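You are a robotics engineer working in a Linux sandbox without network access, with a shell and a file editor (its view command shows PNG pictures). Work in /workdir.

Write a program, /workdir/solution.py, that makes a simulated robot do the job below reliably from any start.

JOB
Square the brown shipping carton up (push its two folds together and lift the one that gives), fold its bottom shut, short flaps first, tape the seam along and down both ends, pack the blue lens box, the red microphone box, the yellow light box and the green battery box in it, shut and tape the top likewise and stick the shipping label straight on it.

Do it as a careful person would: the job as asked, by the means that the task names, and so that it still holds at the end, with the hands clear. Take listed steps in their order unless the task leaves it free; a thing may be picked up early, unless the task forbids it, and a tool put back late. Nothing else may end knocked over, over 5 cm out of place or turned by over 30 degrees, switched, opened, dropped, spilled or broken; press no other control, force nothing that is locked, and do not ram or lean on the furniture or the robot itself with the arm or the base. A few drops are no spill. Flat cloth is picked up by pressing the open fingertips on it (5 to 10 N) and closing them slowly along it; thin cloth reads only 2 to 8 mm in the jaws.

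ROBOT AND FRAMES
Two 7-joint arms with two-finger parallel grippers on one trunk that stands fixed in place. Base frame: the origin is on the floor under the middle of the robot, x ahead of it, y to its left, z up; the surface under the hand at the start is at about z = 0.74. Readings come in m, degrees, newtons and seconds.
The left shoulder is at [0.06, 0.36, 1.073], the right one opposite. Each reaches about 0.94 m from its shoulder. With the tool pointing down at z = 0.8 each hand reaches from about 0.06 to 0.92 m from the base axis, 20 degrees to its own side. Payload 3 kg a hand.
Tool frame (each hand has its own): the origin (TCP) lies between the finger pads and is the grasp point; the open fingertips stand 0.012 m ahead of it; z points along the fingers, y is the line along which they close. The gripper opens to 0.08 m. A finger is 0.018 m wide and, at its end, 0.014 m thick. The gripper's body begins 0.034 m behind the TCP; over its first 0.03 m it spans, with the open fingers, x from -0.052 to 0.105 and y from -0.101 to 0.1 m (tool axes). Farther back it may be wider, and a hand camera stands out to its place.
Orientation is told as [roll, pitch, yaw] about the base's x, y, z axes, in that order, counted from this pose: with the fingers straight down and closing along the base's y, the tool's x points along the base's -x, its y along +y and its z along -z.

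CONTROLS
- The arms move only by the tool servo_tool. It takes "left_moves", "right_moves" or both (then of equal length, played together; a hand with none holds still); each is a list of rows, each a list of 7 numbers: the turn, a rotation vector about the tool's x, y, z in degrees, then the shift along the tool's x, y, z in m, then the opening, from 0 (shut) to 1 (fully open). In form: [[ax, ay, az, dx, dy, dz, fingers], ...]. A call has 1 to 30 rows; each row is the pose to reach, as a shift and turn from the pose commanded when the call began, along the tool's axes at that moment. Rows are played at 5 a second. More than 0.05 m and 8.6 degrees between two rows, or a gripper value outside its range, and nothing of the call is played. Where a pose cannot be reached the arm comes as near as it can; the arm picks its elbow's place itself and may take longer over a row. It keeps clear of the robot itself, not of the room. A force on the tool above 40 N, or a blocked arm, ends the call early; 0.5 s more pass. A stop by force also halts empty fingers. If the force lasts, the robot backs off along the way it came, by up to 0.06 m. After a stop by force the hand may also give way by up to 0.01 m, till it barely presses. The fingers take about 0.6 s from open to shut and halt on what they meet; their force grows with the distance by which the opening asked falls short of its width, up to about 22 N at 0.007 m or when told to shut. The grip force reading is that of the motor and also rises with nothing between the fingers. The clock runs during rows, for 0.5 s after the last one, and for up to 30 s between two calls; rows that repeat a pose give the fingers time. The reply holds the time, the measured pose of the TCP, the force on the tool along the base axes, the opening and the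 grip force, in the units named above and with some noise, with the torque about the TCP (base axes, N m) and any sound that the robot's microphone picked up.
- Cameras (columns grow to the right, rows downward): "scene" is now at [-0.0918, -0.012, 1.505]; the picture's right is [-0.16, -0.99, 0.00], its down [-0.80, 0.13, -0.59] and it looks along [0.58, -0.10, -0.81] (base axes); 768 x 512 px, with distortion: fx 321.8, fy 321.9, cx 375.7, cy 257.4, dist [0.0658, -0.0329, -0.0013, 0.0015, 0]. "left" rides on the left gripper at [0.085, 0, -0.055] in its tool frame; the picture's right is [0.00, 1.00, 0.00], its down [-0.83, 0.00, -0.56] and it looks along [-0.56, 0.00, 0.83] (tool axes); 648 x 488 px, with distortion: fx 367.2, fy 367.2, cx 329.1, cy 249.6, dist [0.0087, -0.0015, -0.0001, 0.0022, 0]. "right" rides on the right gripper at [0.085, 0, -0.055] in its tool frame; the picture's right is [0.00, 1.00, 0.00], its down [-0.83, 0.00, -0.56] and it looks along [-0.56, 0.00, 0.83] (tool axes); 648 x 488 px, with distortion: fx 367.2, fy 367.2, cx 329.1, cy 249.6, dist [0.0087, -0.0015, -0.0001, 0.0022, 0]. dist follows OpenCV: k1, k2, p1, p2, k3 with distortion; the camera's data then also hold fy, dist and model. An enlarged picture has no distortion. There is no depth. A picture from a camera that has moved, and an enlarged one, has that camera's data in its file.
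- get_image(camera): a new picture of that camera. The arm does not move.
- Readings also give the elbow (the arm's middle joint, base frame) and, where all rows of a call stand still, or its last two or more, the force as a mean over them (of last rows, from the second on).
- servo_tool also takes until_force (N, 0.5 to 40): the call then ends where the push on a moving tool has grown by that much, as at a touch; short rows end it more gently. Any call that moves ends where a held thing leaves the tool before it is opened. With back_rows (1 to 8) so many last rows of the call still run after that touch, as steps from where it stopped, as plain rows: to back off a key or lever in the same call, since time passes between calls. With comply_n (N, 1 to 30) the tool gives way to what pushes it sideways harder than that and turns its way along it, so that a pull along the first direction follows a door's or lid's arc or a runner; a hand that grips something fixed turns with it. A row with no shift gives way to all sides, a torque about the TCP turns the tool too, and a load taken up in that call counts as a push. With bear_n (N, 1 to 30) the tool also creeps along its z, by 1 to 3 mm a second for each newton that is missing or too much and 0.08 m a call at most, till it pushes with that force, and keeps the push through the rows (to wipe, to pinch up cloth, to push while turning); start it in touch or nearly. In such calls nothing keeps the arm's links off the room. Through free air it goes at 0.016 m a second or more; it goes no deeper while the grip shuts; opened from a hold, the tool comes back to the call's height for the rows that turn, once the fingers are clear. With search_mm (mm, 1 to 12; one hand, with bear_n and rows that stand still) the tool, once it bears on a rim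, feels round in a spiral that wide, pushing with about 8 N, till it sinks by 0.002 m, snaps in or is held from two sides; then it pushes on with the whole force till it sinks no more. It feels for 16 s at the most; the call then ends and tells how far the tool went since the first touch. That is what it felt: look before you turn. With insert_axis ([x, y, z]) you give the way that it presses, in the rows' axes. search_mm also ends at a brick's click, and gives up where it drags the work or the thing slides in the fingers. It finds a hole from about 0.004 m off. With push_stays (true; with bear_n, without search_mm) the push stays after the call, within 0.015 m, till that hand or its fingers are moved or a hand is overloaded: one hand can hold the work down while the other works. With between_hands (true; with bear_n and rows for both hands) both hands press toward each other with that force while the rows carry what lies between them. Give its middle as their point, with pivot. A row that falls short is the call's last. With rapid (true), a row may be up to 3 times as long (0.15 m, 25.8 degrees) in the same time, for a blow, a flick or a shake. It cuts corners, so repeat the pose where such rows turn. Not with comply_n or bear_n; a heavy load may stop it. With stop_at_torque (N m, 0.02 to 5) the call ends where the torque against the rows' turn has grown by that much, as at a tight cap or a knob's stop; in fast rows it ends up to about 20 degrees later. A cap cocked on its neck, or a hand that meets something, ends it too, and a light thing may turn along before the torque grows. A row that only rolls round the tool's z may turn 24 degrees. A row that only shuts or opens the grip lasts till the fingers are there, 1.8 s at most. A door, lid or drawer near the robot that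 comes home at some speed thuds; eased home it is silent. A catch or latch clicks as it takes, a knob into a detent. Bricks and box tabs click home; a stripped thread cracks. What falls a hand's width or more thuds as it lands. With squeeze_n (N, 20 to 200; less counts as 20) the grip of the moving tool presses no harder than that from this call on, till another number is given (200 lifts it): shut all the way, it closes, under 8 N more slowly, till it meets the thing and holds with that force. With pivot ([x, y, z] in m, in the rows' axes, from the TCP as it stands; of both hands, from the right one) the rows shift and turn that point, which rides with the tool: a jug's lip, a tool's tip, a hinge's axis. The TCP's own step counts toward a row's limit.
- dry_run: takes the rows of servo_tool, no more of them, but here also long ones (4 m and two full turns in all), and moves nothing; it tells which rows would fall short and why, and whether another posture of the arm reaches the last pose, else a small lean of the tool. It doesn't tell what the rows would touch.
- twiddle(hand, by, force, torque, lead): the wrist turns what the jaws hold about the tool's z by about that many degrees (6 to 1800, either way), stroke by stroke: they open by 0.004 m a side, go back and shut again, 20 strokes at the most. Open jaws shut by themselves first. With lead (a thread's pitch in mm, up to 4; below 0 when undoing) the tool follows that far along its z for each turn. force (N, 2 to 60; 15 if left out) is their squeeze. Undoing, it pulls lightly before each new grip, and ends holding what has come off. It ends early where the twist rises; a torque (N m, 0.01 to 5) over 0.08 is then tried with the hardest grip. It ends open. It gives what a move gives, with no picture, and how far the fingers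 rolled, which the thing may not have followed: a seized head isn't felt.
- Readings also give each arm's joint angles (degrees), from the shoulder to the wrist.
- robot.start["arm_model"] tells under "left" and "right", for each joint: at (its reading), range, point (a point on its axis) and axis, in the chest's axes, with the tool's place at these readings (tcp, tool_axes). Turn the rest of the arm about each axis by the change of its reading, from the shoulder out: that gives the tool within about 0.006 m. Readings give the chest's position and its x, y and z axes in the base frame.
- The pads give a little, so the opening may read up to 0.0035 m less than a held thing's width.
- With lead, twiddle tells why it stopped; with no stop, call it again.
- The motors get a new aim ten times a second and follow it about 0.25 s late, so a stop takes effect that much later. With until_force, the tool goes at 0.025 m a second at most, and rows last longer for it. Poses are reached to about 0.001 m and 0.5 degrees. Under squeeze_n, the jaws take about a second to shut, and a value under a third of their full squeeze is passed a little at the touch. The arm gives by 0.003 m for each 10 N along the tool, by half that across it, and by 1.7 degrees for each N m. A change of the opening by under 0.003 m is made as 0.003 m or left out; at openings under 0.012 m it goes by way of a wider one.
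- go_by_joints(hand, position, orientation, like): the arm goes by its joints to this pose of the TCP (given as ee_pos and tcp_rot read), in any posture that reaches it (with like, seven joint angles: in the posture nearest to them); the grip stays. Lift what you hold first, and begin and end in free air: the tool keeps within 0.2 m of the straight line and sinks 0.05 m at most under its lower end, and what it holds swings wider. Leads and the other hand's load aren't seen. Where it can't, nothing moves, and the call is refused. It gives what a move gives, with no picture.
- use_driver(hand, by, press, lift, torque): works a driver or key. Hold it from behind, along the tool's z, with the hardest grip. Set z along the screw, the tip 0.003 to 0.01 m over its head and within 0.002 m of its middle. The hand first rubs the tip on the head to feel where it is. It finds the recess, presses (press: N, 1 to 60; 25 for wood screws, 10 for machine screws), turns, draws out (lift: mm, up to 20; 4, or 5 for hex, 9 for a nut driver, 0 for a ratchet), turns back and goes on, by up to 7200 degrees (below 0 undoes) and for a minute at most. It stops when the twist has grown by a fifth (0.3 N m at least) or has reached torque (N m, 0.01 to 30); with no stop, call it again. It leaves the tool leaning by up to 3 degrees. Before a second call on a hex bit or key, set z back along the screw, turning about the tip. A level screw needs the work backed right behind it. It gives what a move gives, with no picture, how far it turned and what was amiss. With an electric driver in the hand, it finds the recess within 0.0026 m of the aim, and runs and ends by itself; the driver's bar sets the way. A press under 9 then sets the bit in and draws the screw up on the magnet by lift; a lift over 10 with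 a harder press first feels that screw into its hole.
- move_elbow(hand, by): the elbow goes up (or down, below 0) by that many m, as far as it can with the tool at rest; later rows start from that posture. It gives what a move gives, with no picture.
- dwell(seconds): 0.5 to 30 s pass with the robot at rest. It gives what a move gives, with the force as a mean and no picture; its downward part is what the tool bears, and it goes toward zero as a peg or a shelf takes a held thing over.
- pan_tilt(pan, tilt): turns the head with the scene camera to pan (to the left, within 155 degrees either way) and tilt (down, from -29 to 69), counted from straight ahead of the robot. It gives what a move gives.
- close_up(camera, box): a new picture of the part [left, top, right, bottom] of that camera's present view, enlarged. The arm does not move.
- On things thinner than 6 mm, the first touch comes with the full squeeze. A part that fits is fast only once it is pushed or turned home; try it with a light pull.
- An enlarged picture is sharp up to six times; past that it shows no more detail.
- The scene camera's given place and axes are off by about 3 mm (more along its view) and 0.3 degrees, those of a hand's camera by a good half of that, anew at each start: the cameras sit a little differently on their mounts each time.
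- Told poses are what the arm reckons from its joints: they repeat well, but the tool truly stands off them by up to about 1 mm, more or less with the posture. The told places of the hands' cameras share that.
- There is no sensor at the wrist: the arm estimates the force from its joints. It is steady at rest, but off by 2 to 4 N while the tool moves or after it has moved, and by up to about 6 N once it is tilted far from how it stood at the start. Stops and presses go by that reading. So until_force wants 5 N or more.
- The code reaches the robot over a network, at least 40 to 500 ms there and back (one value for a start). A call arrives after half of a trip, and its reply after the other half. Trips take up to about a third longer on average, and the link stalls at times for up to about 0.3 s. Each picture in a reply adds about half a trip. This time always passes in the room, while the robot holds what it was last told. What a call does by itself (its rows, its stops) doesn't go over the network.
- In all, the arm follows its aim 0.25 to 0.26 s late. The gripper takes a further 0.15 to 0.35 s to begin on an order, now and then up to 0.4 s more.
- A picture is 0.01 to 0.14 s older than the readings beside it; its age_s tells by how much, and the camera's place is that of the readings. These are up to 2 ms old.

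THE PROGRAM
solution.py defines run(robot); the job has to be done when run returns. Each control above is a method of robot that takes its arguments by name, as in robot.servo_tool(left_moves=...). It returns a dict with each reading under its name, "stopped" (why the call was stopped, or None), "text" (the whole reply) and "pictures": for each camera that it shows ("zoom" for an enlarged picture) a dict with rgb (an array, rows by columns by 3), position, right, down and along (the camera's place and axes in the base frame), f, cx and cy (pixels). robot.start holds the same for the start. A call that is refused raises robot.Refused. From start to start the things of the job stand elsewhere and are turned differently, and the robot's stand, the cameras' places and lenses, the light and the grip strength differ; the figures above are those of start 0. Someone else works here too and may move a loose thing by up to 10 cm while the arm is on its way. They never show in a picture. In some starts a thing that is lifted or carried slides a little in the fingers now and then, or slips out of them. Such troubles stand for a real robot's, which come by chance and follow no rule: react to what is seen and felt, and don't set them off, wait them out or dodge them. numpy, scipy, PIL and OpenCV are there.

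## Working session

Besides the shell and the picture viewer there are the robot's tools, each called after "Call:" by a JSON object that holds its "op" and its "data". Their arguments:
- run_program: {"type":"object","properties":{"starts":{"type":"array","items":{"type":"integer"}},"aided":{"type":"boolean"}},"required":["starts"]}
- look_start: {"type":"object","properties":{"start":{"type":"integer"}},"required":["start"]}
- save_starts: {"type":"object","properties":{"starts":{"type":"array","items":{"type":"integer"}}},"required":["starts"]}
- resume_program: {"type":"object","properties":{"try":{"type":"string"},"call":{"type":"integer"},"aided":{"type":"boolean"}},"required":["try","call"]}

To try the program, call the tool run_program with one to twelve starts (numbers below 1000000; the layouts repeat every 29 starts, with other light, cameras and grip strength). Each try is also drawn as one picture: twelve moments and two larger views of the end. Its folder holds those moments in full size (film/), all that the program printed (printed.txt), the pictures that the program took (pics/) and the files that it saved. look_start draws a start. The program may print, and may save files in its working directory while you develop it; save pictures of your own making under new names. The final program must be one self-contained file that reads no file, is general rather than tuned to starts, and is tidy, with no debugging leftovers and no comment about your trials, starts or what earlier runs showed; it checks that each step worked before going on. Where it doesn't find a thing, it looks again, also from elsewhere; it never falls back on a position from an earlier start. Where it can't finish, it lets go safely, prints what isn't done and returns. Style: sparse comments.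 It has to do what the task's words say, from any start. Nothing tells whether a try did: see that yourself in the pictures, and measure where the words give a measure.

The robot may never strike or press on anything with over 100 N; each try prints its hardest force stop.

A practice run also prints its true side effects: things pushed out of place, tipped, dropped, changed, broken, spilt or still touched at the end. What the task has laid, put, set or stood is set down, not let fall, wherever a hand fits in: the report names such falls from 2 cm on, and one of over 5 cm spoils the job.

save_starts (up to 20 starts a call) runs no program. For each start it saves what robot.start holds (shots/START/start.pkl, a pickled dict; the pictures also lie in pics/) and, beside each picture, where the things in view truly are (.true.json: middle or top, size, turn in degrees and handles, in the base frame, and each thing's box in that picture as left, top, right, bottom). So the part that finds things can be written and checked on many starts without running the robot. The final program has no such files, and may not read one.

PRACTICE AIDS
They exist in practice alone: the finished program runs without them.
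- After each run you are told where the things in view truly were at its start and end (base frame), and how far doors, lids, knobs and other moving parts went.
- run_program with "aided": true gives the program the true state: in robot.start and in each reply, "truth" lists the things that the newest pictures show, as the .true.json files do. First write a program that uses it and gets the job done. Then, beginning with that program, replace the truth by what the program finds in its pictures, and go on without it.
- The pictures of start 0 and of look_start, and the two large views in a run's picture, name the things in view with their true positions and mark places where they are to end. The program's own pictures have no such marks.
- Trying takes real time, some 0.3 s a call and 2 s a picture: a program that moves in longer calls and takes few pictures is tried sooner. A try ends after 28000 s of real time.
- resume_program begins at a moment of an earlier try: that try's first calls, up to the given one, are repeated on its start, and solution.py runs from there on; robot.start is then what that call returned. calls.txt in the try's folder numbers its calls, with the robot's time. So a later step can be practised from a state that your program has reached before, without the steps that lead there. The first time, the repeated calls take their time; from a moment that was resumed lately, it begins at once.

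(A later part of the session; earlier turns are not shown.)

Call:
{"op": "run_program", "data": {"starts": [313,314,315,316,317,318,319,320,321,322,323,324]}}

```text
start 313: the program ran to its end; ended at 700 s after 316 calls; force stops 0; side effects: none; picture: runs/080_start313/film.png
truly, at the start (base frame, m): brown shipping carton middle [0.536, -0.023, 0.742], turned -98.0 degrees; blue lens box middle [0.608, 0.287, 0.766], turned -86.0 degrees; brown shipping carton inside top [0.492, -0.017, 0.823], turned -98.0 degrees; red microphone box middle [0.582, 0.199, 0.76], turned -2.0 degrees; yellow light box middle [0.475, 0.289, 0.759], turned 3.0 degrees; green battery box middle [0.458, 0.199, 0.758], turned -5.0 degrees; shipping label middle [0.6, -0.497, 0.825], turned -90.0 degrees; shallow goods tray middle [0.53, 0.245, 0.747], turned -90.0 degrees; brown shipping carton left wall middle [0.54, 0.007, 0.748], turned to 2.0 degrees (shut 90.0, open 0.0); brown shipping carton left bottom flap middle [0.454, 0.019, 0.748], turned to 0.0 degrees (shut 90.0, open 0.0); brown shipping carton back top flap middle [0.605, -0.194, 0.751], turned to 0.0 degrees (shut 90.0, open 0.0); carton leaflet middle [0.856, -0.134, 0.873], turned -94.0 degrees; brown shipping carton left top flap middle [0.627, -0.005, 0.748], turned to 0.0 degrees (shut 90.0, open 0.0); brown shipping carton back wall middle [0.515, -0.181, 0.751], turned to 178.0 degrees (shut 90.0, open 0.0); brown shipping carton front bottom flap middle [0.446, -0.011, 0.742], turned to 0.0 degrees (shut 90.0, open 0.0); red tape gun middle [0.54, -0.373, 0.779], turned 0.0 degrees
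truly, at the end (base frame, m): brown shipping carton middle [0.529, 0.105, 0.792], turned 0.0 degrees; blue lens box middle [0.459, 0.036, 0.769], turned 177.0 degrees; brown shipping carton inside top [0.529, 0.023, 0.748], turned 0.0 degrees; red microphone box middle [0.537, 0.022, 0.759], turned -89.0 degrees; yellow light box middle [0.534, 0.053, 0.79], turned -90.0 degrees; green battery box middle [0.532, -0.015, 0.789], turned 0.0 degrees; shipping label middle [0.505, -0.017, 0.845], turned -89.0 degrees; brown shipping carton back top flap middle [0.532, -0.018, 0.843], turned to 90.1 degrees (shut 90.0, open 0.0); brown shipping carton front top flap middle [0.529, 0.064, 0.843], turned to 90.2 degrees (shut 90.0, open 0.0); brown shipping carton back wall middle [0.532, -0.059, 0.792], turned to 91.3 degrees (shut 90.0, open 0.0); brown shipping carton right top flap middle [0.602, 0.022, 0.839], turned to 89.9 degrees (shut 90.0, open 0.0); brown shipping carton left top flap middle [0.459, 0.024, 0.839], turned to 89.9 degrees (shut 90.0, open 0.0); shallow goods tray middle [0.53, 0.245, 0.747], turned -90.0 degrees; brown shipping carton right wall middle [0.642, 0.022, 0.792], turned to 88.7 degrees (shut 90.0, open 0.0); brown shipping carton back bottom flap middle [0.532, -0.018, 0.742], turned to 90.0 degrees (shut 90.0, open 0.0); brown shipping carton left wall middle [0.419, 0.023, 0.792], turned to 88.7 degrees (shut 90.0, open 0.0)
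truly, parts that move: brown shipping carton left wall turns from 90 (shut) to 0 (open) degrees: 2 at the start, 2 to 135 on the way, 88.7 at the end; brown shipping carton left bottom flap turns from 90 (shut) to 0 (open) degrees: 0 at the start, 0 to 172 on the way, 89.7 at the end; brown shipping carton back top flap turns from 90 (shut) to 0 (open) degrees: 0 at the start, -83.7 to 90.3 on the way, 90.1 at the end; brown shipping carton left top flap turns from 90 (shut) to 0 (open) degrees: 0 at the start, 0 to 111.6 on the way, 89.9 at the end; brown shipping carton back wall turns from 90 (shut) to 0 (open) degrees: 178 at the start, 45 to 178 on the way, 91.3 at the end; brown shipping carton front bottom flap turns from 90 (shut) to 0 (open) degrees: 0 at the start, 0 to 90.4 on the way, 90 at the end; brown shipping carton front top flap turns from 90 (shut) to 0 (open) degrees: 0 at the start, -83 to 90.3 on the way, 90.2 at the end; brown shipping carton right wall turns from 90 (shut) to 0 (open) degrees: 2 at the start, 2 to 135 on the way, 88.7 at the end
The carton is packed, taped and labelled.

start 314: the program ran to its end; ended at 713 s after 339 calls; force stops 0; side effects: none; picture: runs/080_start314/film.png
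truly, at the start (base frame, m): brown shipping carton middle [0.589, 0.121, 0.742], turned -89.0 degrees; blue lens box middle [0.665, 0.431, 0.766], turned -87.0 degrees; brown shipping carton inside top [0.544, 0.12, 0.823], turned -89.0 degrees; red microphone box middle [0.637, 0.343, 0.76], turned -3.0 degrees; yellow light box middle [0.532, 0.435, 0.759], turned 2.0 degrees; green battery box middle [0.513, 0.345, 0.758], turned -6.0 degrees; shipping label middle [0.642, -0.353, 0.825], turned -91.0 degrees; brown shipping carton back bottom flap middle [0.5, -0.04, 0.751], turned to 0.0 degrees (shut 90.0, open 0.0); shallow goods tray middle [0.586, 0.39, 0.747], turned -91.0 degrees; brown shipping carton left bottom flap middle [0.501, 0.15, 0.748], turned to 0.0 degrees (shut 90.0, open 0.0); brown shipping carton left wall middle [0.588, 0.151, 0.748], turned to 2.0 degrees (shut 90.0, open 0.0); brown shipping carton front bottom flap middle [0.498, 0.119, 0.742], turned to 0.0 degrees (shut 90.0, open 0.0); brown shipping carton back wall middle [0.592, -0.039, 0.751], turned to 178.0 degrees (shut 90.0, open 0.0); red tape gun middle [0.584, -0.228, 0.779], turned -1.0 degrees; brown shipping carton left top flap middle [0.676, 0.153, 0.748], turned to 0.0 degrees (shut 90.0, open 0.0); brown shipping carton back top flap middle [0.683, -0.037, 0.751], turned to 0.0 degrees (shut 90.0, open 0.0)
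truly, at the end (base frame, m): brown shipping carton middle [0.546, 0.121, 0.792], turned 0.0 degrees; blue lens box middle [0.474, 0.051, 0.769], turned 178.0 degrees; brown shipping carton inside top [0.546, 0.039, 0.748], turned 0.0 degrees; red microphone box middle [0.552, 0.039, 0.759], turned -89.0 degrees; yellow light box middle [0.55, 0.07, 0.79], turned -89.0 degrees; green battery box middle [0.549, -0.002, 0.789], turned 0.0 degrees; shipping label middle [0.523, 0.001, 0.845], turned -91.0 degrees; brown shipping carton front top flap middle [0.546, 0.08, 0.843], turned to 90.2 degrees (shut 90.0, open 0.0); brown shipping carton back top flap middle [0.549, -0.002, 0.843], turned to 90.1 degrees (shut 90.0, open 0.0); brown shipping carton back wall middle [0.549, -0.043, 0.792], turned to 91.2 degrees (shut 90.0, open 0.0); red tape gun middle [0.588, -0.229, 0.779], turned -1.0 degrees; brown shipping carton right top flap middle [0.619, 0.038, 0.839], turned to 89.9 degrees (shut 90.0, open 0.0); brown shipping carton left top flap middle [0.476, 0.04, 0.839], turned to 89.9 degrees (shut 90.0, open 0.0); packing tool board middle [0.583, -0.29, 0.745], turned -91.0 degrees; brown shipping carton right wall middle [0.659, 0.039, 0.792], turned to 88.8 degrees (shut 90.0, open 0.0); brown shipping carton left wall middle [0.436, 0.039, 0.792], turned to 88.8 degrees (shut 90.0, open 0.0)
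truly, parts that move: brown shipping carton back bottom flap turns from 90 (shut) to 0 (open) degrees: 0 at the start, 0 to 90.4 on the way, 90 at the end; brown shipping carton left bottom flap turns from 90 (shut) to 0 (open) degrees: 0 at the start, 0 to 172 on the way, 89.7 at the end; brown shipping carton left wall turns from 90 (shut) to 0 (open) degrees: 2 at the start, 2 to 135 on the way, 88.8 at the end; brown shipping carton front bottom flap turns from 90 (shut) to 0 (open) degrees: 0 at the start, 0 to 90.4 on the way, 90 at the end; brown shipping carton back wall turns from 90 (shut) to 0 (open) degrees: 178 at the start, 45 to 178 on the way, 91.2 at the end; brown shipping carton left top flap turns from 90 (shut) to 0 (open) degrees: 0 at the start, 0 to 111.4 on the way, 89.9 at the end; brown shipping carton back top flap turns from 90 (shut) to 0 (open) degrees: 0 at the start, -84.1 to 90.3 on the way, 90.1 at the end; brown shipping carton right wall turns from 90 (shut) to 0 (open) degrees: 2 at the start, 2 to 135 on the way, 88.8 at the end
The carton is packed, taped and labelled.

start 315: the program ran to its end; ended at 758 s after 319 calls; force stops 0; side effects: none; picture: runs/080_start315/film.png
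truly, at the start (base frame, m): brown shipping carton middle [0.557, 0.113, 0.742], turned -92.0 degrees; blue lens box middle [0.708, 0.387, 0.766], turned -86.0 degrees; brown shipping carton inside top [0.512, 0.115, 0.823], turned -92.0 degrees; red microphone box middle [0.682, 0.299, 0.76], turned -2.0 degrees; yellow light box middle [0.575, 0.389, 0.759], turned 3.0 degrees; green battery box middle [0.558, 0.299, 0.758], turned -5.0 degrees; shipping label middle [0.7, -0.397, 0.825], turned -90.0 degrees; shallow goods tray middle [0.63, 0.345, 0.747], turned -90.0 degrees; brown shipping carton back top flap middle [0.642, -0.051, 0.751], turned to 0.0 degrees (shut 90.0, open 0.0); brown shipping carton back wall middle [0.551, -0.047, 0.751], turned to 178.0 degrees (shut 90.0, open 0.0); brown shipping carton front top flap middle [0.648, 0.109, 0.742], turned to 0.0 degrees (shut 90.0, open 0.0); brown shipping carton left top flap middle [0.646, 0.139, 0.748], turned to 0.0 degrees (shut 90.0, open 0.0); red tape gun middle [0.64, -0.273, 0.779], turned 0.0 degrees; brown shipping carton back bottom flap middle [0.459, -0.043, 0.751], turned to 0.0 degrees (shut 90.0, open 0.0); brown shipping carton left wall middle [0.558, 0.143, 0.748], turned to 2.0 degrees (shut 90.0, open 0.0); brown shipping carton left bottom flap middle [0.471, 0.146, 0.748], turned to 0.0 degrees (shut 90.0, open 0.0)
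truly, at the end (base frame, m): brown shipping carton middle [0.55, 0.122, 0.792], turned 0.0 degrees; blue lens box middle [0.479, 0.054, 0.769], turned -2.0 degrees; brown shipping carton inside top [0.55, 0.04, 0.748], turned 0.0 degrees; red microphone box middle [0.557, 0.039, 0.759], turned -90.0 degrees; yellow light box middle [0.555, 0.071, 0.79], turned -90.0 degrees; green battery box middle [0.553, 0.001, 0.789], turned 0.0 degrees; shipping label middle [0.522, 0.001, 0.845], turned -90.0 degrees; brown shipping carton back top flap middle [0.554, -0.001, 0.843], turned to 90.1 degrees (shut 90.0, open 0.0); brown shipping carton front top flap middle [0.55, 0.081, 0.843], turned to 90.2 degrees (shut 90.0, open 0.0); brown shipping carton back wall middle [0.554, -0.042, 0.792], turned to 91.3 degrees (shut 90.0, open 0.0); brown shipping carton right top flap middle [0.623, 0.039, 0.839], turned to 89.9 degrees (shut 90.0, open 0.0); brown shipping carton left top flap middle [0.481, 0.041, 0.839], turned to 89.9 degrees (shut 90.0, open 0.0); red tape gun middle [0.644, -0.273, 0.779], turned 0.0 degrees; shallow goods tray middle [0.63, 0.345, 0.747], turned -90.0 degrees; brown shipping carton right wall middle [0.664, 0.04, 0.792], turned to 88.7 degrees (shut 90.0, open 0.0); brown shipping carton left wall middle [0.44, 0.04, 0.792], turned to 88.7 degrees (shut 90.0, open 0.0)
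truly, parts that move: brown shipping carton back top flap turns from 90 (shut) to 0 (open) degrees: 0 at the start, -83.3 to 90.3 on the way, 90.1 at the end; brown shipping carton back wall turns from 90 (shut) to 0 (open) degrees: 178 at the start, 45 to 178 on the way, 91.3 at the end; brown shipping carton front top flap turns from 90 (shut) to 0 (open) degrees: 0 at the start, -83.6 to 90.3 on the way, 90.2 at the end; brown shipping carton left top flap turns from 90 (shut) to 0 (open) degrees: 0 at the start, 0 to 112.4 on the way, 89.9 at the end; brown shipping carton back bottom flap turns from 90 (shut) to 0 (open) degrees: 0 at the start, 0 to 90.4 on the way, 90 at the end; brown shipping carton left wall turns from 90 (shut) to 0 (open) degrees: 2 at the start, 2 to 135 on the way, 88.7 at the end; brown shipping carton left bottom flap turns from 90 (shut) to 0 (open) degrees: 0 at the start, 0 to 172 on the way, 89.7 at the end; brown shipping carton right top flap turns from 90 (shut) to 0 (open) degrees: -0 at the start, -0 to 110.2 on the way, 89.9 at the end
The carton is packed, taped and labelled.

start 316: the program ran to its end; ended at 732 s after 330 calls; force stops 0; side effects: none; picture: runs/080_start316/film.png
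truly, at the start (base frame, m): brown shipping carton middle [0.454, 0.06, 0.742], turned -102.0 degrees; blue lens box middle [0.534, 0.336, 0.766], turned -87.0 degrees; brown shipping carton inside top [0.41, 0.07, 0.823], turned -102.0 degrees; red microphone box middle [0.507, 0.249, 0.76], turned -3.0 degrees; yellow light box middle [0.401, 0.34, 0.759], turned 2.0 degrees; green battery box middle [0.383, 0.251, 0.758], turned -6.0 degrees; shipping label middle [0.513, -0.447, 0.825], turned -91.0 degrees; carton leaflet middle [0.777, 0.026, 0.873], turned -86.0 degrees; shallow goods tray middle [0.455, 0.296, 0.747], turned -91.0 degrees; brown shipping carton back top flap middle [0.509, -0.115, 0.751], turned to 0.0 degrees (shut 90.0, open 0.0); red tape gun middle [0.455, -0.322, 0.779], turned -1.0 degrees; brown shipping carton front top flap middle [0.543, 0.041, 0.742], turned to 0.0 degrees (shut 90.0, open 0.0); lilac t-shirt middle [0.768, 0.607, 0.784], its own corners (two of the hem, then the upper outer ends) [[0.862, 0.615, 0.743], [0.758, 0.588, 0.742], [0.849, 0.736, 0.752], [0.837, 0.548, 0.741]], the middle of its top edge [0.658, 0.639, 0.744], 12% lying open; brown shipping carton back wall middle [0.42, -0.096, 0.751], turned to 178.0 degrees (shut 90.0, open 0.0); brown shipping carton left top flap middle [0.546, 0.071, 0.748], turned to 0.0 degrees (shut 90.0, open 0.0); label feeder middle [0.539, -0.448, 0.787], turned -91.0 degrees
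truly, at the end (base frame, m): brown shipping carton middle [0.464, 0.154, 0.792], turned 0.0 degrees; blue lens box middle [0.394, 0.084, 0.769], turned 179.0 degrees; brown shipping carton inside top [0.464, 0.073, 0.748], turned 0.0 degrees; red microphone box middle [0.472, 0.071, 0.759], turned -89.0 degrees; yellow light box middle [0.47, 0.103, 0.79], turned -89.0 degrees; green battery box middle [0.469, 0.034, 0.789], turned 1.0 degrees; shipping label middle [0.439, 0.033, 0.845], turned -90.0 degrees; brown shipping carton front top flap middle [0.464, 0.114, 0.843], turned to 90.2 degrees (shut 90.0, open 0.0); brown shipping carton back top flap middle [0.467, 0.031, 0.843], turned to 90.1 degrees (shut 90.0, open 0.0); brown shipping carton back wall middle [0.467, -0.009, 0.792], turned to 91.2 degrees (shut 90.0, open 0.0); brown shipping carton right top flap middle [0.537, 0.072, 0.839], turned to 89.9 degrees (shut 90.0, open 0.0); brown shipping carton left top flap middle [0.394, 0.073, 0.839], turned to 89.9 degrees (shut 90.0, open 0.0); shallow goods tray middle [0.455, 0.296, 0.747], turned -91.0 degrees; brown shipping carton right wall middle [0.577, 0.073, 0.792], turned to 88.8 degrees (shut 90.0, open 0.0); red tape gun middle [0.457, -0.322, 0.779], turned -1.0 degrees; brown shipping carton left wall middle [0.354, 0.072, 0.792], turned to 88.8 degrees (shut 90.0, open 0.0)
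truly, parts that move: brown shipping carton back top flap turns from 90 (shut) to 0 (open) degrees: 0 at the start, -83.6 to 90.3 on the way, 90.1 at the end; brown shipping carton front top flap turns from 90 (shut) to 0 (open) degrees: 0 at the start, -82.7 to 90.3 on the way, 90.2 at the end; brown shipping carton back wall turns from 90 (shut) to 0 (open) degrees: 178 at the start, 45 to 178 on the way, 91.2 at the end; brown shipping carton left top flap turns from 90 (shut) to 0 (open) degrees: 0 at the start, 0 to 109.9 on the way, 89.9 at the end; brown shipping carton right top flap turns from 90 (shut) to 0 (open) degrees: -0 at the start, -0 to 112 on the way, 89.9 at the end; brown shipping carton left wall turns from 90 (shut) to 0 (open) degrees: 2 at the start, 2 to 135 on the way, 88.8 at the end; brown shipping carton right wall turns from 90 (shut) to 0 (open) degrees: 2 at the start, 2 to 135 on the way, 88.8 at the end; brown shipping carton left bottom flap turns from 90 (shut) to 0 (open) degrees: 0 at the start, 0 to 172 on the way, 89.7 at the end
The carton is packed, taped and labelled.

start 317: the program ran to its end; ended at 638 s after 319 calls; force stops 0; side effects: none; picture: runs/080_start317/film.png
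truly, at the start (base frame, m): brown shipping carton middle [0.492, 0.061, 0.742], turned -94.0 degrees; blue lens box middle [0.583, 0.37, 0.766], turned -88.0 degrees; brown shipping carton inside top [0.448, 0.064, 0.823], turned -94.0 degrees; red microphone box middle [0.554, 0.283, 0.76], turned -4.0 degrees; yellow light box middle [0.451, 0.377, 0.759], turned 1.0 degrees; green battery box middle [0.43, 0.288, 0.758], turned -7.0 degrees; shipping label middle [0.546, -0.413, 0.825], turned -92.0 degrees; brown shipping carton back top flap middle [0.572, -0.105, 0.751], turned to 0.0 degrees (shut 90.0, open 0.0); shallow goods tray middle [0.504, 0.331, 0.747], turned -92.0 degrees; brown shipping carton back wall middle [0.48, -0.099, 0.751], turned to 178.0 degrees (shut 90.0, open 0.0); red tape gun middle [0.49, -0.286, 0.779], turned -2.0 degrees; carton leaflet middle [0.811, -0.042, 0.873], turned -86.0 degrees; brown shipping carton back bottom flap middle [0.389, -0.092, 0.751], turned to 0.0 degrees (shut 90.0, open 0.0); brown shipping carton right bottom flap middle [0.391, -0.122, 0.745], turned to -0.0 degrees (shut 90.0, open 0.0); brown shipping carton front top flap middle [0.583, 0.054, 0.742], turned to 0.0 degrees (shut 90.0, open 0.0); brown shipping carton left top flap middle [0.582, 0.084, 0.748], turned to 0.0 degrees (shut 90.0, open 0.0)
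truly, at the end (base frame, m): brown shipping carton middle [0.498, 0.14, 0.792], turned -1.0 degrees; blue lens box middle [0.425, 0.072, 0.769], turned 178.0 degrees; brown shipping carton inside top [0.497, 0.058, 0.748], turned -1.0 degrees; red microphone box middle [0.504, 0.058, 0.759], turned -90.0 degrees; yellow light box middle [0.502, 0.089, 0.79], turned -90.0 degrees; green battery box middle [0.499, 0.019, 0.789], turned 0.0 degrees; shipping label middle [0.473, 0.02, 0.845], turned -91.0 degrees; brown shipping carton back top flap middle [0.5, 0.017, 0.843], turned to 90.1 degrees (shut 90.0, open 0.0); brown shipping carton front top flap middle [0.497, 0.1, 0.843], turned to 90.2 degrees (shut 90.0, open 0.0); brown shipping carton back wall middle [0.499, -0.023, 0.792], turned to 91.2 degrees (shut 90.0, open 0.0); brown shipping carton right top flap middle [0.57, 0.057, 0.839], turned to 89.9 degrees (shut 90.0, open 0.0); brown shipping carton left top flap middle [0.427, 0.06, 0.839], turned to 89.9 degrees (shut 90.0, open 0.0); red tape gun middle [0.493, -0.286, 0.779], turned -2.0 degrees; shallow goods tray middle [0.504, 0.331, 0.747], turned -92.0 degrees; brown shipping carton right wall middle [0.61, 0.057, 0.792], turned to 88.8 degrees (shut 90.0, open 0.0); brown shipping carton back bottom flap middle [0.5, 0.017, 0.742], turned to 90.0 degrees (shut 90.0, open 0.0)
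truly, parts that move: brown shipping carton back top flap turns from 90 (shut) to 0 (open) degrees: 0 at the start, -83.5 to 90.3 on the way, 90.1 at the end; brown shipping carton back wall turns from 90 (shut) to 0 (open) degrees: 178 at the start, 45 to 178 on the way, 91.2 at the end; brown shipping carton back bottom flap turns from 90 (shut) to 0 (open) degrees: 0 at the start, 0 to 90.3 on the way, 90 at the end; brown shipping carton right bottom flap turns from 90 (shut) to 0 (open) degrees: -0 at the start, -0 to 172 on the way, 89.7 at the end; brown shipping carton front top flap turns from 90 (shut) to 0 (open) degrees: 0 at the start, -84.2 to 90.3 on the way, 90.2 at the end; brown shipping carton left top flap turns from 90 (shut) to 0 (open) degrees: 0 at the start, 0 to 112.1 on the way, 89.9 at the end; brown shipping carton right wall turns from 90 (shut) to 0 (open) degrees: 2 at the start, 2 to 135 on the way, 88.8 at the end; brown shipping carton left wall turns from 90 (shut) to 0 (open) degrees: 2 at the start, 2 to 135 on the way, 88.8 at the end
The carton is packed, taped and labelled.

start 318: the program ran to its end; ended at 685 s after 327 calls; force stops 0; side effects: none; picture: runs/080_start318/film.png
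truly, at the start (base frame, m): brown shipping carton middle [0.459, 0.097, 0.742], turned -95.0 degrees; blue lens box middle [0.517, 0.386, 0.766], turned -87.0 degrees; brown shipping carton inside top [0.415, 0.101, 0.823], turned -95.0 degrees; red microphone box middle [0.49, 0.298, 0.76], turned -3.0 degrees; yellow light box middle [0.384, 0.39, 0.759], turned 2.0 degrees; green battery box middle [0.366, 0.3, 0.758], turned -6.0 degrees; shipping label middle [0.501, -0.398, 0.825], turned -91.0 degrees; carton leaflet middle [0.81, 0.117, 0.873], turned -70.0 degrees; shallow goods tray middle [0.439, 0.345, 0.747], turned -91.0 degrees; brown shipping carton back top flap middle [0.535, -0.071, 0.751], turned to 0.0 degrees (shut 90.0, open 0.0); brown shipping carton front top flap middle [0.55, 0.089, 0.742], turned to 0.0 degrees (shut 90.0, open 0.0); brown shipping carton left top flap middle [0.549, 0.119, 0.748], turned to 0.0 degrees (shut 90.0, open 0.0); brown shipping carton left bottom flap middle [0.375, 0.135, 0.748], turned to 0.0 degrees (shut 90.0, open 0.0); brown shipping carton back wall middle [0.445, -0.062, 0.751], turned to 178.0 degrees (shut 90.0, open 0.0); brown shipping carton left wall middle [0.462, 0.127, 0.748], turned to 2.0 degrees (shut 90.0, open 0.0); brown shipping carton front bottom flap middle [0.368, 0.105, 0.742], turned to 0.0 degrees (shut 90.0, open 0.0)
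truly, at the end (base frame, m): brown shipping carton middle [0.481, 0.147, 0.792], turned 0.0 degrees; blue lens box middle [0.412, 0.078, 0.769], turned 177.0 degrees; brown shipping carton inside top [0.481, 0.066, 0.748], turned 0.0 degrees; red microphone box middle [0.489, 0.063, 0.759], turned -90.0 degrees; yellow light box middle [0.487, 0.095, 0.79], turned -90.0 degrees; green battery box middle [0.485, 0.027, 0.789], turned 0.0 degrees; shipping label middle [0.457, 0.026, 0.845], turned -90.0 degrees; brown shipping carton back top flap middle [0.485, 0.024, 0.843], turned to 90.1 degrees (shut 90.0, open 0.0); brown shipping carton front top flap middle [0.481, 0.107, 0.843], turned to 90.2 degrees (shut 90.0, open 0.0); brown shipping carton back wall middle [0.485, -0.016, 0.792], turned to 91.3 degrees (shut 90.0, open 0.0); brown shipping carton right top flap middle [0.554, 0.065, 0.839], turned to 89.9 degrees (shut 90.0, open 0.0); brown shipping carton left top flap middle [0.412, 0.066, 0.839], turned to 89.9 degrees (shut 90.0, open 0.0); red tape gun middle [0.445, -0.274, 0.779], turned -1.0 degrees; shallow goods tray middle [0.439, 0.345, 0.747], turned -91.0 degrees; brown shipping carton right wall middle [0.595, 0.065, 0.792], turned to 88.7 degrees (shut 90.0, open 0.0); brown shipping carton back bottom flap middle [0.485, 0.024, 0.742], turned to 90.0 degrees (shut 90.0, open 0.0)
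truly, parts that move: brown shipping carton back top flap turns from 90 (shut) to 0 (open) degrees: 0 at the start, -83.2 to 90.3 on the way, 90.1 at the end; brown shipping carton front top flap turns from 90 (shut) to 0 (open) degrees: 0 at the start, -83.1 to 90.3 on the way, 90.2 at the end; brown shipping carton left top flap turns from 90 (shut) to 0 (open) degrees: 0 at the start, 0 to 110 on the way, 89.9 at the end; brown shipping carton left bottom flap turns from 90 (shut) to 0 (open) degrees: 0 at the start, 0 to 172 on the way, 89.7 at the end; brown shipping carton back wall turns from 90 (shut) to 0 (open) degrees: 178 at the start, 45 to 178 on the way, 91.3 at the end; brown shipping carton left wall turns from 90 (shut) to 0 (open) degrees: 2 at the start, 2 to 135 on the way, 88.7 at the end; brown shipping carton front bottom flap turns from 90 (shut) to 0 (open) degrees: 0 at the start, 0 to 90.4 on the way, 90 at the end; brown shipping carton right top flap turns from 90 (shut) to 0 (open) degrees: -0 at the start, -0 to 110.4 on the way, 89.9 at the end
The carton is packed, taped and labelled.

start 319: the program ran to its end; ended at 690 s after 327 calls; force stops 0; side effects: none; picture: runs/080_start319/film.png
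truly, at the start (base frame, m): brown shipping carton middle [0.461, 0.018, 0.742], turned -109.0 degrees; blue lens box middle [0.522, 0.32, 0.766], turned -88.0 degrees; brown shipping carton inside top [0.419, 0.032, 0.824], turned -109.0 degrees; red microphone box middle [0.494, 0.233, 0.76], turned -4.0 degrees; yellow light box middle [0.389, 0.326, 0.759], turned 1.0 degrees; green battery box middle [0.37, 0.237, 0.758], turned -7.0 degrees; shipping label middle [0.492, -0.463, 0.825], turned -92.0 degrees; shallow goods tray middle [0.443, 0.281, 0.747], turned -92.0 degrees; brown shipping carton left bottom flap middle [0.388, 0.074, 0.748], turned to 0.0 degrees (shut 90.0, open 0.0); brown shipping carton left wall middle [0.471, 0.046, 0.748], turned to 2.0 degrees (shut 90.0, open 0.0); carton leaflet middle [0.828, 0.016, 0.873], turned -73.0 degrees; brown shipping carton left top flap middle [0.554, 0.018, 0.749], turned to 0.0 degrees (shut 90.0, open 0.0); brown shipping carton front bottom flap middle [0.375, 0.047, 0.742], turned to 0.0 degrees (shut 90.0, open 0.0); brown shipping carton back top flap middle [0.497, -0.163, 0.752], turned to -0.2 degrees (shut 90.0, open 0.0); brown shipping carton front top flap middle [0.548, -0.011, 0.742], turned to 0.0 degrees (shut 90.0, open 0.0); red tape gun middle [0.435, -0.337, 0.779], turned -2.0 degrees
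truly, at the end (base frame, m): brown shipping carton middle [0.491, 0.14, 0.792], turned 0.0 degrees; blue lens box middle [0.42, 0.072, 0.769], turned 177.0 degrees; brown shipping carton inside top [0.491, 0.058, 0.748], turned 0.0 degrees; red microphone box middle [0.498, 0.057, 0.759], turned -90.0 degrees; yellow light box middle [0.497, 0.089, 0.79], turned -90.0 degrees; green battery box middle [0.494, 0.018, 0.789], turned 0.0 degrees; shipping label middle [0.467, 0.019, 0.845], turned -90.0 degrees; brown shipping carton back top flap middle [0.494, 0.017, 0.843], turned to 90.1 degrees (shut 90.0, open 0.0); brown shipping carton front top flap middle [0.491, 0.099, 0.843], turned to 90.2 degrees (shut 90.0, open 0.0); brown shipping carton back wall middle [0.494, -0.024, 0.792], turned to 91.3 degrees (shut 90.0, open 0.0); brown shipping carton right top flap middle [0.564, 0.057, 0.839], turned to 89.9 degrees (shut 90.0, open 0.0); brown shipping carton left top flap middle [0.421, 0.059, 0.839], turned to 89.9 degrees (shut 90.0, open 0.0); shallow goods tray middle [0.443, 0.281, 0.747], turned -92.0 degrees; brown shipping carton right wall middle [0.604, 0.057, 0.792], turned to 88.7 degrees (shut 90.0, open 0.0); brown shipping carton back bottom flap middle [0.494, 0.017, 0.742], turned to 90.0 degrees (shut 90.0, open 0.0); brown shipping carton left wall middle [0.381, 0.058, 0.792], turned to 88.7 degrees (shut 90.0, open 0.0)
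truly, parts that move: brown shipping carton left bottom flap turns from 90 (shut) to 0 (open) degrees: 0 at the start, 0 to 172 on the way, 89.7 at the end; brown shipping carton left wall turns from 90 (shut) to 0 (open) degrees: 2 at the start, 2 to 135 on the way, 88.7 at the end; brown shipping carton left top flap turns from 90 (shut) to 0 (open) degrees: 0 at the start, 0 to 112.1 on the way, 89.9 at the end; brown shipping carton front bottom flap turns from 90 (shut) to 0 (open) degrees: 0 at the start, 0 to 90.4 on the way, 90 at the end; brown shipping carton back top flap turns from 90 (shut) to 0 (open) degrees: -0.2 at the start, -83.4 to 90.3 on the way, 90.1 at the end; brown shipping carton front top flap turns from 90 (shut) to 0 (open) degrees: 0 at the start, -84 to 90.3 on the way, 90.2 at the end; brown shipping carton back wall turns from 90 (shut) to 0 (open) degrees: 178 at the start, 45 to 178 on the way, 91.3 at the end; brown shipping carton right wall turns from 90 (shut) to 0 (open) degrees: 2 at the start, 2 to 135 on the way, 88.7 at the end
The carton is packed, taped and labelled.

start 320: the program ran to its end; ended at 706 s after 327 calls; force stops 0; side effects: none; picture: runs/080_start320/film.png
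truly, at the start (base frame, m): brown shipping carton middle [0.439, 0.19, 0.742], turned -83.0 degrees; blue lens box middle [0.508, 0.487, 0.766], turned -86.0 degrees; brown shipping carton inside top [0.394, 0.185, 0.823], turned -83.0 degrees; red microphone box middle [0.482, 0.399, 0.76], turned -2.0 degrees; yellow light box middle [0.375, 0.489, 0.759], turned 3.0 degrees; green battery box middle [0.358, 0.399, 0.758], turned -5.0 degrees; shipping label middle [0.5, -0.297, 0.825], turned -90.0 degrees; shallow goods tray middle [0.43, 0.445, 0.747], turned -90.0 degrees; brown shipping carton back wall middle [0.458, 0.031, 0.751], turned to 178.0 degrees (shut 90.0, open 0.0); brown shipping carton back top flap middle [0.549, 0.042, 0.751], turned to 0.0 degrees (shut 90.0, open 0.0); brown shipping carton back bottom flap middle [0.367, 0.02, 0.751], turned to 0.0 degrees (shut 90.0, open 0.0); red tape gun middle [0.44, -0.173, 0.779], turned 0.0 degrees; brown shipping carton front top flap middle [0.529, 0.201, 0.742], turned to 0.0 degrees (shut 90.0, open 0.0); brown shipping carton left wall middle [0.435, 0.22, 0.748], turned to 2.0 degrees (shut 90.0, open 0.0); brown shipping carton left top flap middle [0.522, 0.231, 0.748], turned to 0.0 degrees (shut 90.0, open 0.0); brown shipping carton front bottom flap middle [0.348, 0.179, 0.742], turned to 0.0 degrees (shut 90.0, open 0.0)
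truly, at the end (base frame, m): brown shipping carton middle [0.461, 0.155, 0.792], turned 0.0 degrees; blue lens box middle [0.39, 0.084, 0.769], turned 177.0 degrees; brown shipping carton inside top [0.46, 0.073, 0.748], turned 0.0 degrees; red microphone box middle [0.467, 0.072, 0.759], turned -89.0 degrees; yellow light box middle [0.465, 0.103, 0.79], turned -89.0 degrees; green battery box middle [0.464, 0.033, 0.789], turned 0.0 degrees; shipping label middle [0.436, 0.034, 0.845], turned -90.0 degrees; brown shipping carton back top flap middle [0.464, 0.032, 0.843], turned to 90.1 degrees (shut 90.0, open 0.0); brown shipping carton front top flap middle [0.461, 0.115, 0.843], turned to 90.2 degrees (shut 90.0, open 0.0); red tape gun middle [0.442, -0.173, 0.779], turned 0.0 degrees; brown shipping carton back wall middle [0.463, -0.008, 0.792], turned to 91.3 degrees (shut 90.0, open 0.0); brown shipping carton right top flap middle [0.533, 0.072, 0.839], turned to 89.9 degrees (shut 90.0, open 0.0); brown shipping carton left top flap middle [0.391, 0.075, 0.839], turned to 89.9 degrees (shut 90.0, open 0.0); label feeder middle [0.526, -0.297, 0.787], turned -90.0 degrees; packing tool board middle [0.44, -0.235, 0.745], turned -90.0 degrees; brown shipping carton right wall middle [0.574, 0.073, 0.792], turned to 88.7 degrees (shut 90.0, open 0.0)
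truly, parts that move: brown shipping carton back wall turns from 90 (shut) to 0 (open) degrees: 178 at the start, 45 to 178 on the way, 91.3 at the end; brown shipping carton back top flap turns from 90 (shut) to 0 (open) degrees: 0 at the start, -83.6 to 90.3 on the way, 90.1 at the end; brown shipping carton back bottom flap turns from 90 (shut) to 0 (open) degrees: 0 at the start, 0 to 90.4 on the way, 90 at the end; brown shipping carton front top flap turns from 90 (shut) to 0 (open) degrees: 0 at the start, -83.4 to 90.3 on the way, 90.2 at the end; brown shipping carton left wall turns from 90 (shut) to 0 (open) degrees: 2 at the start, 2 to 135 on the way, 88.7 at the end; brown shipping carton left top flap turns from 90 (shut) to 0 (open) degrees: 0 at the start, 0 to 111.4 on the way, 89.9 at the end; brown shipping carton front bottom flap turns from 90 (shut) to 0 (open) degrees: 0 at the start, 0 to 90.4 on the way, 90 at the end; brown shipping carton right bottom flap turns from 90 (shut) to 0 (open) degrees: -0 at the start, -0 to 172 on the way, 89.8 at the end
The carton is packed, taped and labelled.

start 321: the program ran to its end; ended at 614 s after 317 calls; force stops 0; side effects: none; picture: runs/080_start321/film.png
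truly, at the start (base frame, m): brown shipping carton middle [0.672, 0.062, 0.742], turned -89.0 degrees; blue lens box middle [0.708, 0.387, 0.766], turned -86.0 degrees; brown shipping carton inside top [0.627, 0.061, 0.823], turned -89.0 degrees; red microphone box middle [0.682, 0.299, 0.76], turned -2.0 degrees; yellow light box middle [0.575, 0.389, 0.759], turned 3.0 degrees; green battery box middle [0.558, 0.299, 0.758], turned -5.0 degrees; shipping label middle [0.7, -0.397, 0.825], turned -90.0 degrees; brown shipping carton back bottom flap middle [0.585, -0.1, 0.751], turned to 0.0 degrees (shut 90.0, open 0.0); brown shipping carton back wall middle [0.676, -0.098, 0.751], turned to 178.0 degrees (shut 90.0, open 0.0); brown shipping carton right bottom flap middle [0.589, -0.13, 0.745], turned to -0.0 degrees (shut 90.0, open 0.0); red tape gun middle [0.639, -0.273, 0.779], turned 0.0 degrees; brown shipping carton back top flap middle [0.767, -0.096, 0.751], turned to 0.0 degrees (shut 90.0, open 0.0); shallow goods tray middle [0.63, 0.345, 0.747], turned -90.0 degrees; brown shipping carton front bottom flap middle [0.581, 0.06, 0.742], turned to 0.0 degrees (shut 90.0, open 0.0); brown shipping carton left bottom flap middle [0.584, 0.09, 0.748], turned to 0.0 degrees (shut 90.0, open 0.0); brown shipping carton left wall middle [0.671, 0.092, 0.748], turned to 2.0 degrees (shut 90.0, open 0.0)
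truly, at the end (base frame, m): brown shipping carton middle [0.548, 0.121, 0.792], turned 0.0 degrees; blue lens box middle [0.479, 0.05, 0.769], turned -2.0 degrees; brown shipping carton inside top [0.548, 0.04, 0.748], turned 0.0 degrees; red microphone box middle [0.556, 0.037, 0.759], turned -90.0 degrees; yellow light box middle [0.553, 0.069, 0.79], turned -90.0 degrees; green battery box middle [0.552, 0.001, 0.789], turned 0.0 degrees; shipping label middle [0.524, -0.002, 0.845], turned -90.0 degrees; brown shipping carton back top flap middle [0.552, -0.002, 0.843], turned to 90.1 degrees (shut 90.0, open 0.0); brown shipping carton front top flap middle [0.548, 0.081, 0.843], turned to 90.1 degrees (shut 90.0, open 0.0); brown shipping carton back wall middle [0.552, -0.042, 0.792], turned to 91.3 degrees (shut 90.0, open 0.0); brown shipping carton right top flap middle [0.621, 0.039, 0.839], turned to 89.8 degrees (shut 90.0, open 0.0); brown shipping carton left top flap middle [0.479, 0.04, 0.839], turned to 89.8 degrees (shut 90.0, open 0.0); red tape gun middle [0.644, -0.273, 0.779], turned 0.0 degrees; shallow goods tray middle [0.63, 0.345, 0.747], turned -90.0 degrees; brown shipping carton right wall middle [0.662, 0.04, 0.792], turned to 88.7 degrees (shut 90.0, open 0.0); brown shipping carton back bottom flap middle [0.552, -0.002, 0.742], turned to 90.0 degrees (shut 90.0, open 0.0)
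truly, parts that move: brown shipping carton back bottom flap turns from 90 (shut) to 0 (open) degrees: 0 at the start, 0 to 90.4 on the way, 90 at the end; brown shipping carton back wall turns from 90 (shut) to 0 (open) degrees: 178 at the start, 45 to 178 on the way, 91.3 at the end; brown shipping carton right bottom flap turns from 90 (shut) to 0 (open) degrees: -0 at the start, -0 to 172 on the way, 89.7 at the end; brown shipping carton back top flap turns from 90 (shut) to 0 (open) degrees: 0 at the start, -83.5 to 90.3 on the way, 90.1 at the end; brown shipping carton front bottom flap turns from 90 (shut) to 0 (open) degrees: 0 at the start, 0 to 90.4 on the way, 90 at the end; brown shipping carton left bottom flap turns from 90 (shut) to 0 (open) degrees: 0 at the start, 0 to 172 on the way, 89.7 at the end; brown shipping carton left wall turns from 90 (shut) to 0 (open) degrees: 2 at the start, 2 to 135 on the way, 88.7 at the end; brown shipping carton right top flap turns from 90 (shut) to 0 (open) degrees: -0 at the start, -0 to 112.9 on the way, 89.8 at the end
The carton is packed, taped and labelled.

start 322: the program ran to its end; ended at 659 s after 348 calls; force stops 0; side effects: none; picture: runs/080_start322/film.png
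truly, at the start (base frame, m): brown shipping carton middle [0.591, 0.013, 0.742], turned -89.0 degrees; blue lens box middle [0.676, 0.331, 0.766], turned -86.0 degrees; brown shipping carton inside top [0.547, 0.012, 0.823], turned -89.0 degrees; red microphone box middle [0.649, 0.243, 0.76], turned -2.0 degrees; yellow light box middle [0.543, 0.334, 0.759], turned 3.0 degrees; green battery box middle [0.525, 0.244, 0.758], turned -5.0 degrees; shipping label middle [0.662, -0.453, 0.825], turned -90.0 degrees; shallow goods tray middle [0.597, 0.29, 0.747], turned -90.0 degrees; brown shipping carton back bottom flap middle [0.502, -0.148, 0.751], turned to 0.0 degrees (shut 90.0, open 0.0); brown shipping carton back wall middle [0.593, -0.147, 0.751], turned to 178.0 degrees (shut 90.0, open 0.0); brown shipping carton back top flap middle [0.684, -0.146, 0.751], turned to 0.0 degrees (shut 90.0, open 0.0); brown shipping carton front bottom flap middle [0.5, 0.012, 0.742], turned to 0.0 degrees (shut 90.0, open 0.0); brown shipping carton left bottom flap middle [0.504, 0.042, 0.748], turned to 0.0 degrees (shut 90.0, open 0.0); brown shipping carton left wall middle [0.591, 0.043, 0.748], turned to 2.0 degrees (shut 90.0, open 0.0); red tape gun middle [0.602, -0.328, 0.779], turned 0.0 degrees; brown shipping carton front top flap middle [0.683, 0.014, 0.742], turned to 0.0 degrees (shut 90.0, open 0.0)
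truly, at the end (base frame, m): brown shipping carton middle [0.549, 0.121, 0.792], turned -1.0 degrees; red microphone box middle [0.554, 0.038, 0.759], turned -90.0 degrees; yellow light box middle [0.553, 0.071, 0.79], turned -90.0 degrees; green battery box middle [0.551, 0.001, 0.789], turned 0.0 degrees; shipping label middle [0.523, 0.001, 0.845], turned -91.0 degrees; brown shipping carton back top flap middle [0.551, -0.002, 0.843], turned to 90.1 degrees (shut 90.0, open 0.0); brown shipping carton front top flap middle [0.548, 0.081, 0.843], turned to 90.2 degrees (shut 90.0, open 0.0); brown shipping carton back wall middle [0.55, -0.042, 0.792], turned to 91.1 degrees (shut 90.0, open 0.0); brown shipping carton right top flap middle [0.621, 0.038, 0.839], turned to 89.9 degrees (shut 90.0, open 0.0); brown shipping carton left top flap middle [0.478, 0.041, 0.839], turned to 89.9 degrees (shut 90.0, open 0.0); shallow goods tray middle [0.597, 0.29, 0.747], turned -90.0 degrees; red tape gun middle [0.549, -0.33, 0.779], turned 10.0 degrees; brown shipping carton right wall middle [0.661, 0.038, 0.792], turned to 88.9 degrees (shut 90.0, open 0.0); brown shipping carton left wall middle [0.438, 0.04, 0.792], turned to 88.9 degrees (shut 90.0, open 0.0); brown shipping carton back bottom flap middle [0.551, -0.002, 0.742], turned to 90.0 degrees (shut 90.0, open 0.0); brown shipping carton front bottom flap middle [0.548, 0.081, 0.742], turned to 90.0 degrees (shut 90.0, open 0.0)
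truly, parts that move: brown shipping carton back bottom flap turns from 90 (shut) to 0 (open) degrees: 0 at the start, 0 to 90.3 on the way, 90 at the end; brown shipping carton back wall turns from 90 (shut) to 0 (open) degrees: 178 at the start, 45 to 178 on the way, 91.1 at the end; brown shipping carton back top flap turns from 90 (shut) to 0 (open) degrees: 0 at the start, -83.1 to 90.3 on the way, 90.1 at the end; brown shipping carton front bottom flap turns from 90 (shut) to 0 (open) degrees: 0 at the start, 0 to 90.3 on the way, 90 at the end; brown shipping carton left bottom flap turns from 90 (shut) to 0 (open) degrees: 0 at the start, 0 to 172 on the way, 89.7 at the end; brown shipping carton left wall turns from 90 (shut) to 0 (open) degrees: 2 at the start, 2 to 135 on the way, 88.9 at the end; brown shipping carton front top flap turns from 90 (shut) to 0 (open) degrees: 0 at the start, -82.9 to 90.3 on the way, 90.2 at the end; brown shipping carton right wall turns from 90 (shut) to 0 (open) degrees: 2 at the start, 2 to 135 on the way, 88.9 at the end
The carton is packed, taped and labelled.

start 323: the program ran to its end; ended at 768 s after 355 calls; force stops 0; side effects: none; picture: runs/080_start323/film.png
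truly, at the start (base frame, m): brown shipping carton middle [0.462, 0.079, 0.742], turned -87.0 degrees; blue lens box middle [0.516, 0.378, 0.766], turned -86.0 degrees; brown shipping carton inside top [0.417, 0.077, 0.823], turned -87.0 degrees; red microphone box middle [0.49, 0.29, 0.76], turned -2.0 degrees; yellow light box middle [0.383, 0.38, 0.759], turned 3.0 degrees; green battery box middle [0.366, 0.29, 0.758], turned -5.0 degrees; shipping label middle [0.505, -0.406, 0.825], turned -90.0 degrees; brown shipping carton back wall middle [0.47, -0.08, 0.751], turned to 178.0 degrees (shut 90.0, open 0.0); brown shipping carton back top flap middle [0.561, -0.076, 0.751], turned to 0.0 degrees (shut 90.0, open 0.0); brown shipping carton back bottom flap middle [0.379, -0.085, 0.751], turned to 0.0 degrees (shut 90.0, open 0.0); shallow goods tray middle [0.438, 0.336, 0.747], turned -90.0 degrees; brown shipping carton left wall middle [0.46, 0.11, 0.748], turned to 2.0 degrees (shut 90.0, open 0.0); brown shipping carton front top flap middle [0.553, 0.084, 0.742], turned to 0.0 degrees (shut 90.0, open 0.0); brown shipping carton left top flap middle [0.548, 0.114, 0.748], turned to 0.0 degrees (shut 90.0, open 0.0); brown shipping carton front bottom flap middle [0.371, 0.075, 0.742], turned to 0.0 degrees (shut 90.0, open 0.0); red tape gun middle [0.445, -0.282, 0.779], turned 0.0 degrees
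truly, at the end (base frame, m): brown shipping carton middle [0.467, 0.152, 0.792], turned 0.0 degrees; blue lens box middle [0.395, 0.082, 0.769], turned 177.0 degrees; brown shipping carton inside top [0.466, 0.07, 0.748], turned 0.0 degrees; red microphone box middle [0.473, 0.068, 0.759], turned -90.0 degrees; yellow light box middle [0.47, 0.1, 0.79], turned -90.0 degrees; green battery box middle [0.469, 0.031, 0.789], turned 0.0 degrees; shipping label middle [0.442, 0.031, 0.845], turned -90.0 degrees; brown shipping carton back top flap middle [0.469, 0.029, 0.843], turned to 90.1 degrees (shut 90.0, open 0.0); brown shipping carton front top flap middle [0.466, 0.111, 0.843], turned to 90.2 degrees (shut 90.0, open 0.0); brown shipping carton back wall middle [0.469, -0.012, 0.792], turned to 91.2 degrees (shut 90.0, open 0.0); brown shipping carton right top flap middle [0.539, 0.069, 0.839], turned to 89.9 degrees (shut 90.0, open 0.0); brown shipping carton left top flap middle [0.397, 0.071, 0.839], turned to 89.9 degrees (shut 90.0, open 0.0); shallow goods tray middle [0.438, 0.336, 0.747], turned -90.0 degrees; red tape gun middle [0.449, -0.29, 0.779], turned 2.0 degrees; brown shipping carton right wall middle [0.58, 0.069, 0.792], turned to 88.8 degrees (shut 90.0, open 0.0); brown shipping carton back bottom flap middle [0.469, 0.029, 0.742], turned to 90.0 degrees (shut 90.0, open 0.0)
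truly, parts that move: brown shipping carton back wall turns from 90 (shut) to 0 (open) degrees: 178 at the start, 45 to 178 on the way, 91.2 at the end; brown shipping carton back top flap turns from 90 (shut) to 0 (open) degrees: 0 at the start, -84.6 to 90.3 on the way, 90.1 at the end; brown shipping carton back bottom flap turns from 90 (shut) to 0 (open) degrees: 0 at the start, 0 to 90.4 on the way, 90 at the end; brown shipping carton left wall turns from 90 (shut) to 0 (open) degrees: 2 at the start, 2 to 135 on the way, 88.8 at the end; brown shipping carton front top flap turns from 90 (shut) to 0 (open) degrees: 0 at the start, -83.2 to 90.3 on the way, 90.2 at the end; brown shipping carton left top flap turns from 90 (shut) to 0 (open) degrees: 0 at the start, 0 to 111.5 on the way, 89.9 at the end; brown shipping carton front bottom flap turns from 90 (shut) to 0 (open) degrees: 0 at the start, 0 to 90.4 on the way, 90 at the end; brown shipping carton right wall turns from 90 (shut) to 0 (open) degrees: 2 at the start, 2 to 135 on the way, 88.8 at the end
The carton is packed, taped and labelled.

start 324: the program ran to its end; ended at 651 s after 321 calls; force stops 0; side effects: none; picture: runs/080_start324/film.png
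truly, at the start (base frame, m): brown shipping carton middle [0.648, 0.053, 0.742], turned -108.0 degrees; blue lens box middle [0.758, 0.337, 0.766], turned -86.0 degrees; brown shipping carton inside top [0.606, 0.066, 0.823], turned -108.0 degrees; red microphone box middle [0.732, 0.249, 0.76], turned -2.0 degrees; yellow light box middle [0.625, 0.339, 0.759], turned 3.0 degrees; green battery box middle [0.608, 0.249, 0.758], turned -5.0 degrees; shipping label middle [0.75, -0.447, 0.825], turned -90.0 degrees; brown shipping carton back top flap middle [0.687, -0.128, 0.751], turned to 0.0 degrees (shut 90.0, open 0.0); brown shipping carton back wall middle [0.6, -0.1, 0.751], turned to 178.0 degrees (shut 90.0, open 0.0); brown shipping carton back bottom flap middle [0.513, -0.072, 0.751], turned to 0.0 degrees (shut 90.0, open 0.0); brown shipping carton right bottom flap middle [0.507, -0.102, 0.745], turned to -0.0 degrees (shut 90.0, open 0.0); red tape gun middle [0.69, -0.323, 0.779], turned 0.0 degrees; brown shipping carton front top flap middle [0.735, 0.025, 0.742], turned to 0.0 degrees (shut 90.0, open 0.0); brown shipping carton left top flap middle [0.741, 0.055, 0.748], turned to 0.0 degrees (shut 90.0, open 0.0); brown shipping carton left wall middle [0.658, 0.081, 0.748], turned to 2.0 degrees (shut 90.0, open 0.0); shallow goods tray middle [0.68, 0.295, 0.747], turned -90.0 degrees
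truly, at the end (base frame, m): brown shipping carton middle [0.552, 0.119, 0.792], turned -2.0 degrees; blue lens box middle [0.478, 0.054, 0.769], turned -6.0 degrees; brown shipping carton inside top [0.548, 0.037, 0.748], turned -2.0 degrees; red microphone box middle [0.554, 0.037, 0.759], turned 88.0 degrees; yellow light box middle [0.553, 0.066, 0.79], turned -92.0 degrees; green battery box middle [0.548, -0.002, 0.789], turned -2.0 degrees; shipping label middle [0.521, 0.0, 0.845], turned -92.0 degrees; brown shipping carton back top flap middle [0.55, -0.004, 0.843], turned to 90.1 degrees (shut 90.0, open 0.0); brown shipping carton front top flap middle [0.55, 0.078, 0.843], turned to 90.2 degrees (shut 90.0, open 0.0); brown shipping carton back wall middle [0.548, -0.045, 0.792], turned to 91.2 degrees (shut 90.0, open 0.0); brown shipping carton right top flap middle [0.621, 0.033, 0.839], turned to 89.9 degrees (shut 90.0, open 0.0); brown shipping carton left top flap middle [0.479, 0.041, 0.839], turned to 89.9 degrees (shut 90.0, open 0.0); brown shipping carton right wall middle [0.662, 0.032, 0.792], turned to 88.8 degrees (shut 90.0, open 0.0); shallow goods tray middle [0.68, 0.295, 0.747], turned -90.0 degrees; brown shipping carton back bottom flap middle [0.55, -0.004, 0.742], turned to 90.0 degrees (shut 90.0, open 0.0); brown shipping carton left wall middle [0.438, 0.042, 0.792], turned to 88.8 degrees (shut 90.0, open 0.0)
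truly, parts that move: brown shipping carton back top flap turns from 90 (shut) to 0 (open) degrees: 0 at the start, -82.9 to 90.3 on the way, 90.1 at the end; brown shipping carton back wall turns from 90 (shut) to 0 (open) degrees: 178 at the start, 45 to 178 on the way, 91.2 at the end; brown shipping carton back bottom flap turns from 90 (shut) to 0 (open) degrees: 0 at the start, 0 to 90.4 on the way, 90 at the end; brown shipping carton right bottom flap turns from 90 (shut) to 0 (open) degrees: -0 at the start, -0 to 172 on the way, 89.7 at the end; brown shipping carton front top flap turns from 90 (shut) to 0 (open) degrees: 0 at the start, -82.8 to 90.3 on the way, 90.2 at the end; brown shipping carton left top flap turns from 90 (shut) to 0 (open) degrees: 0 at the start, 0 to 110 on the way, 89.9 at the end; brown shipping carton left wall turns from 90 (shut) to 0 (open) degrees: 2 at the start, 2 to 135 on the way, 88.8 at the end; brown shipping carton right top flap turns from 90 (shut) to 0 (open) degrees: -0 at the start, -0 to 112.1 on the way, 89.9 at the end
The carton is packed, taped and labelled.
```

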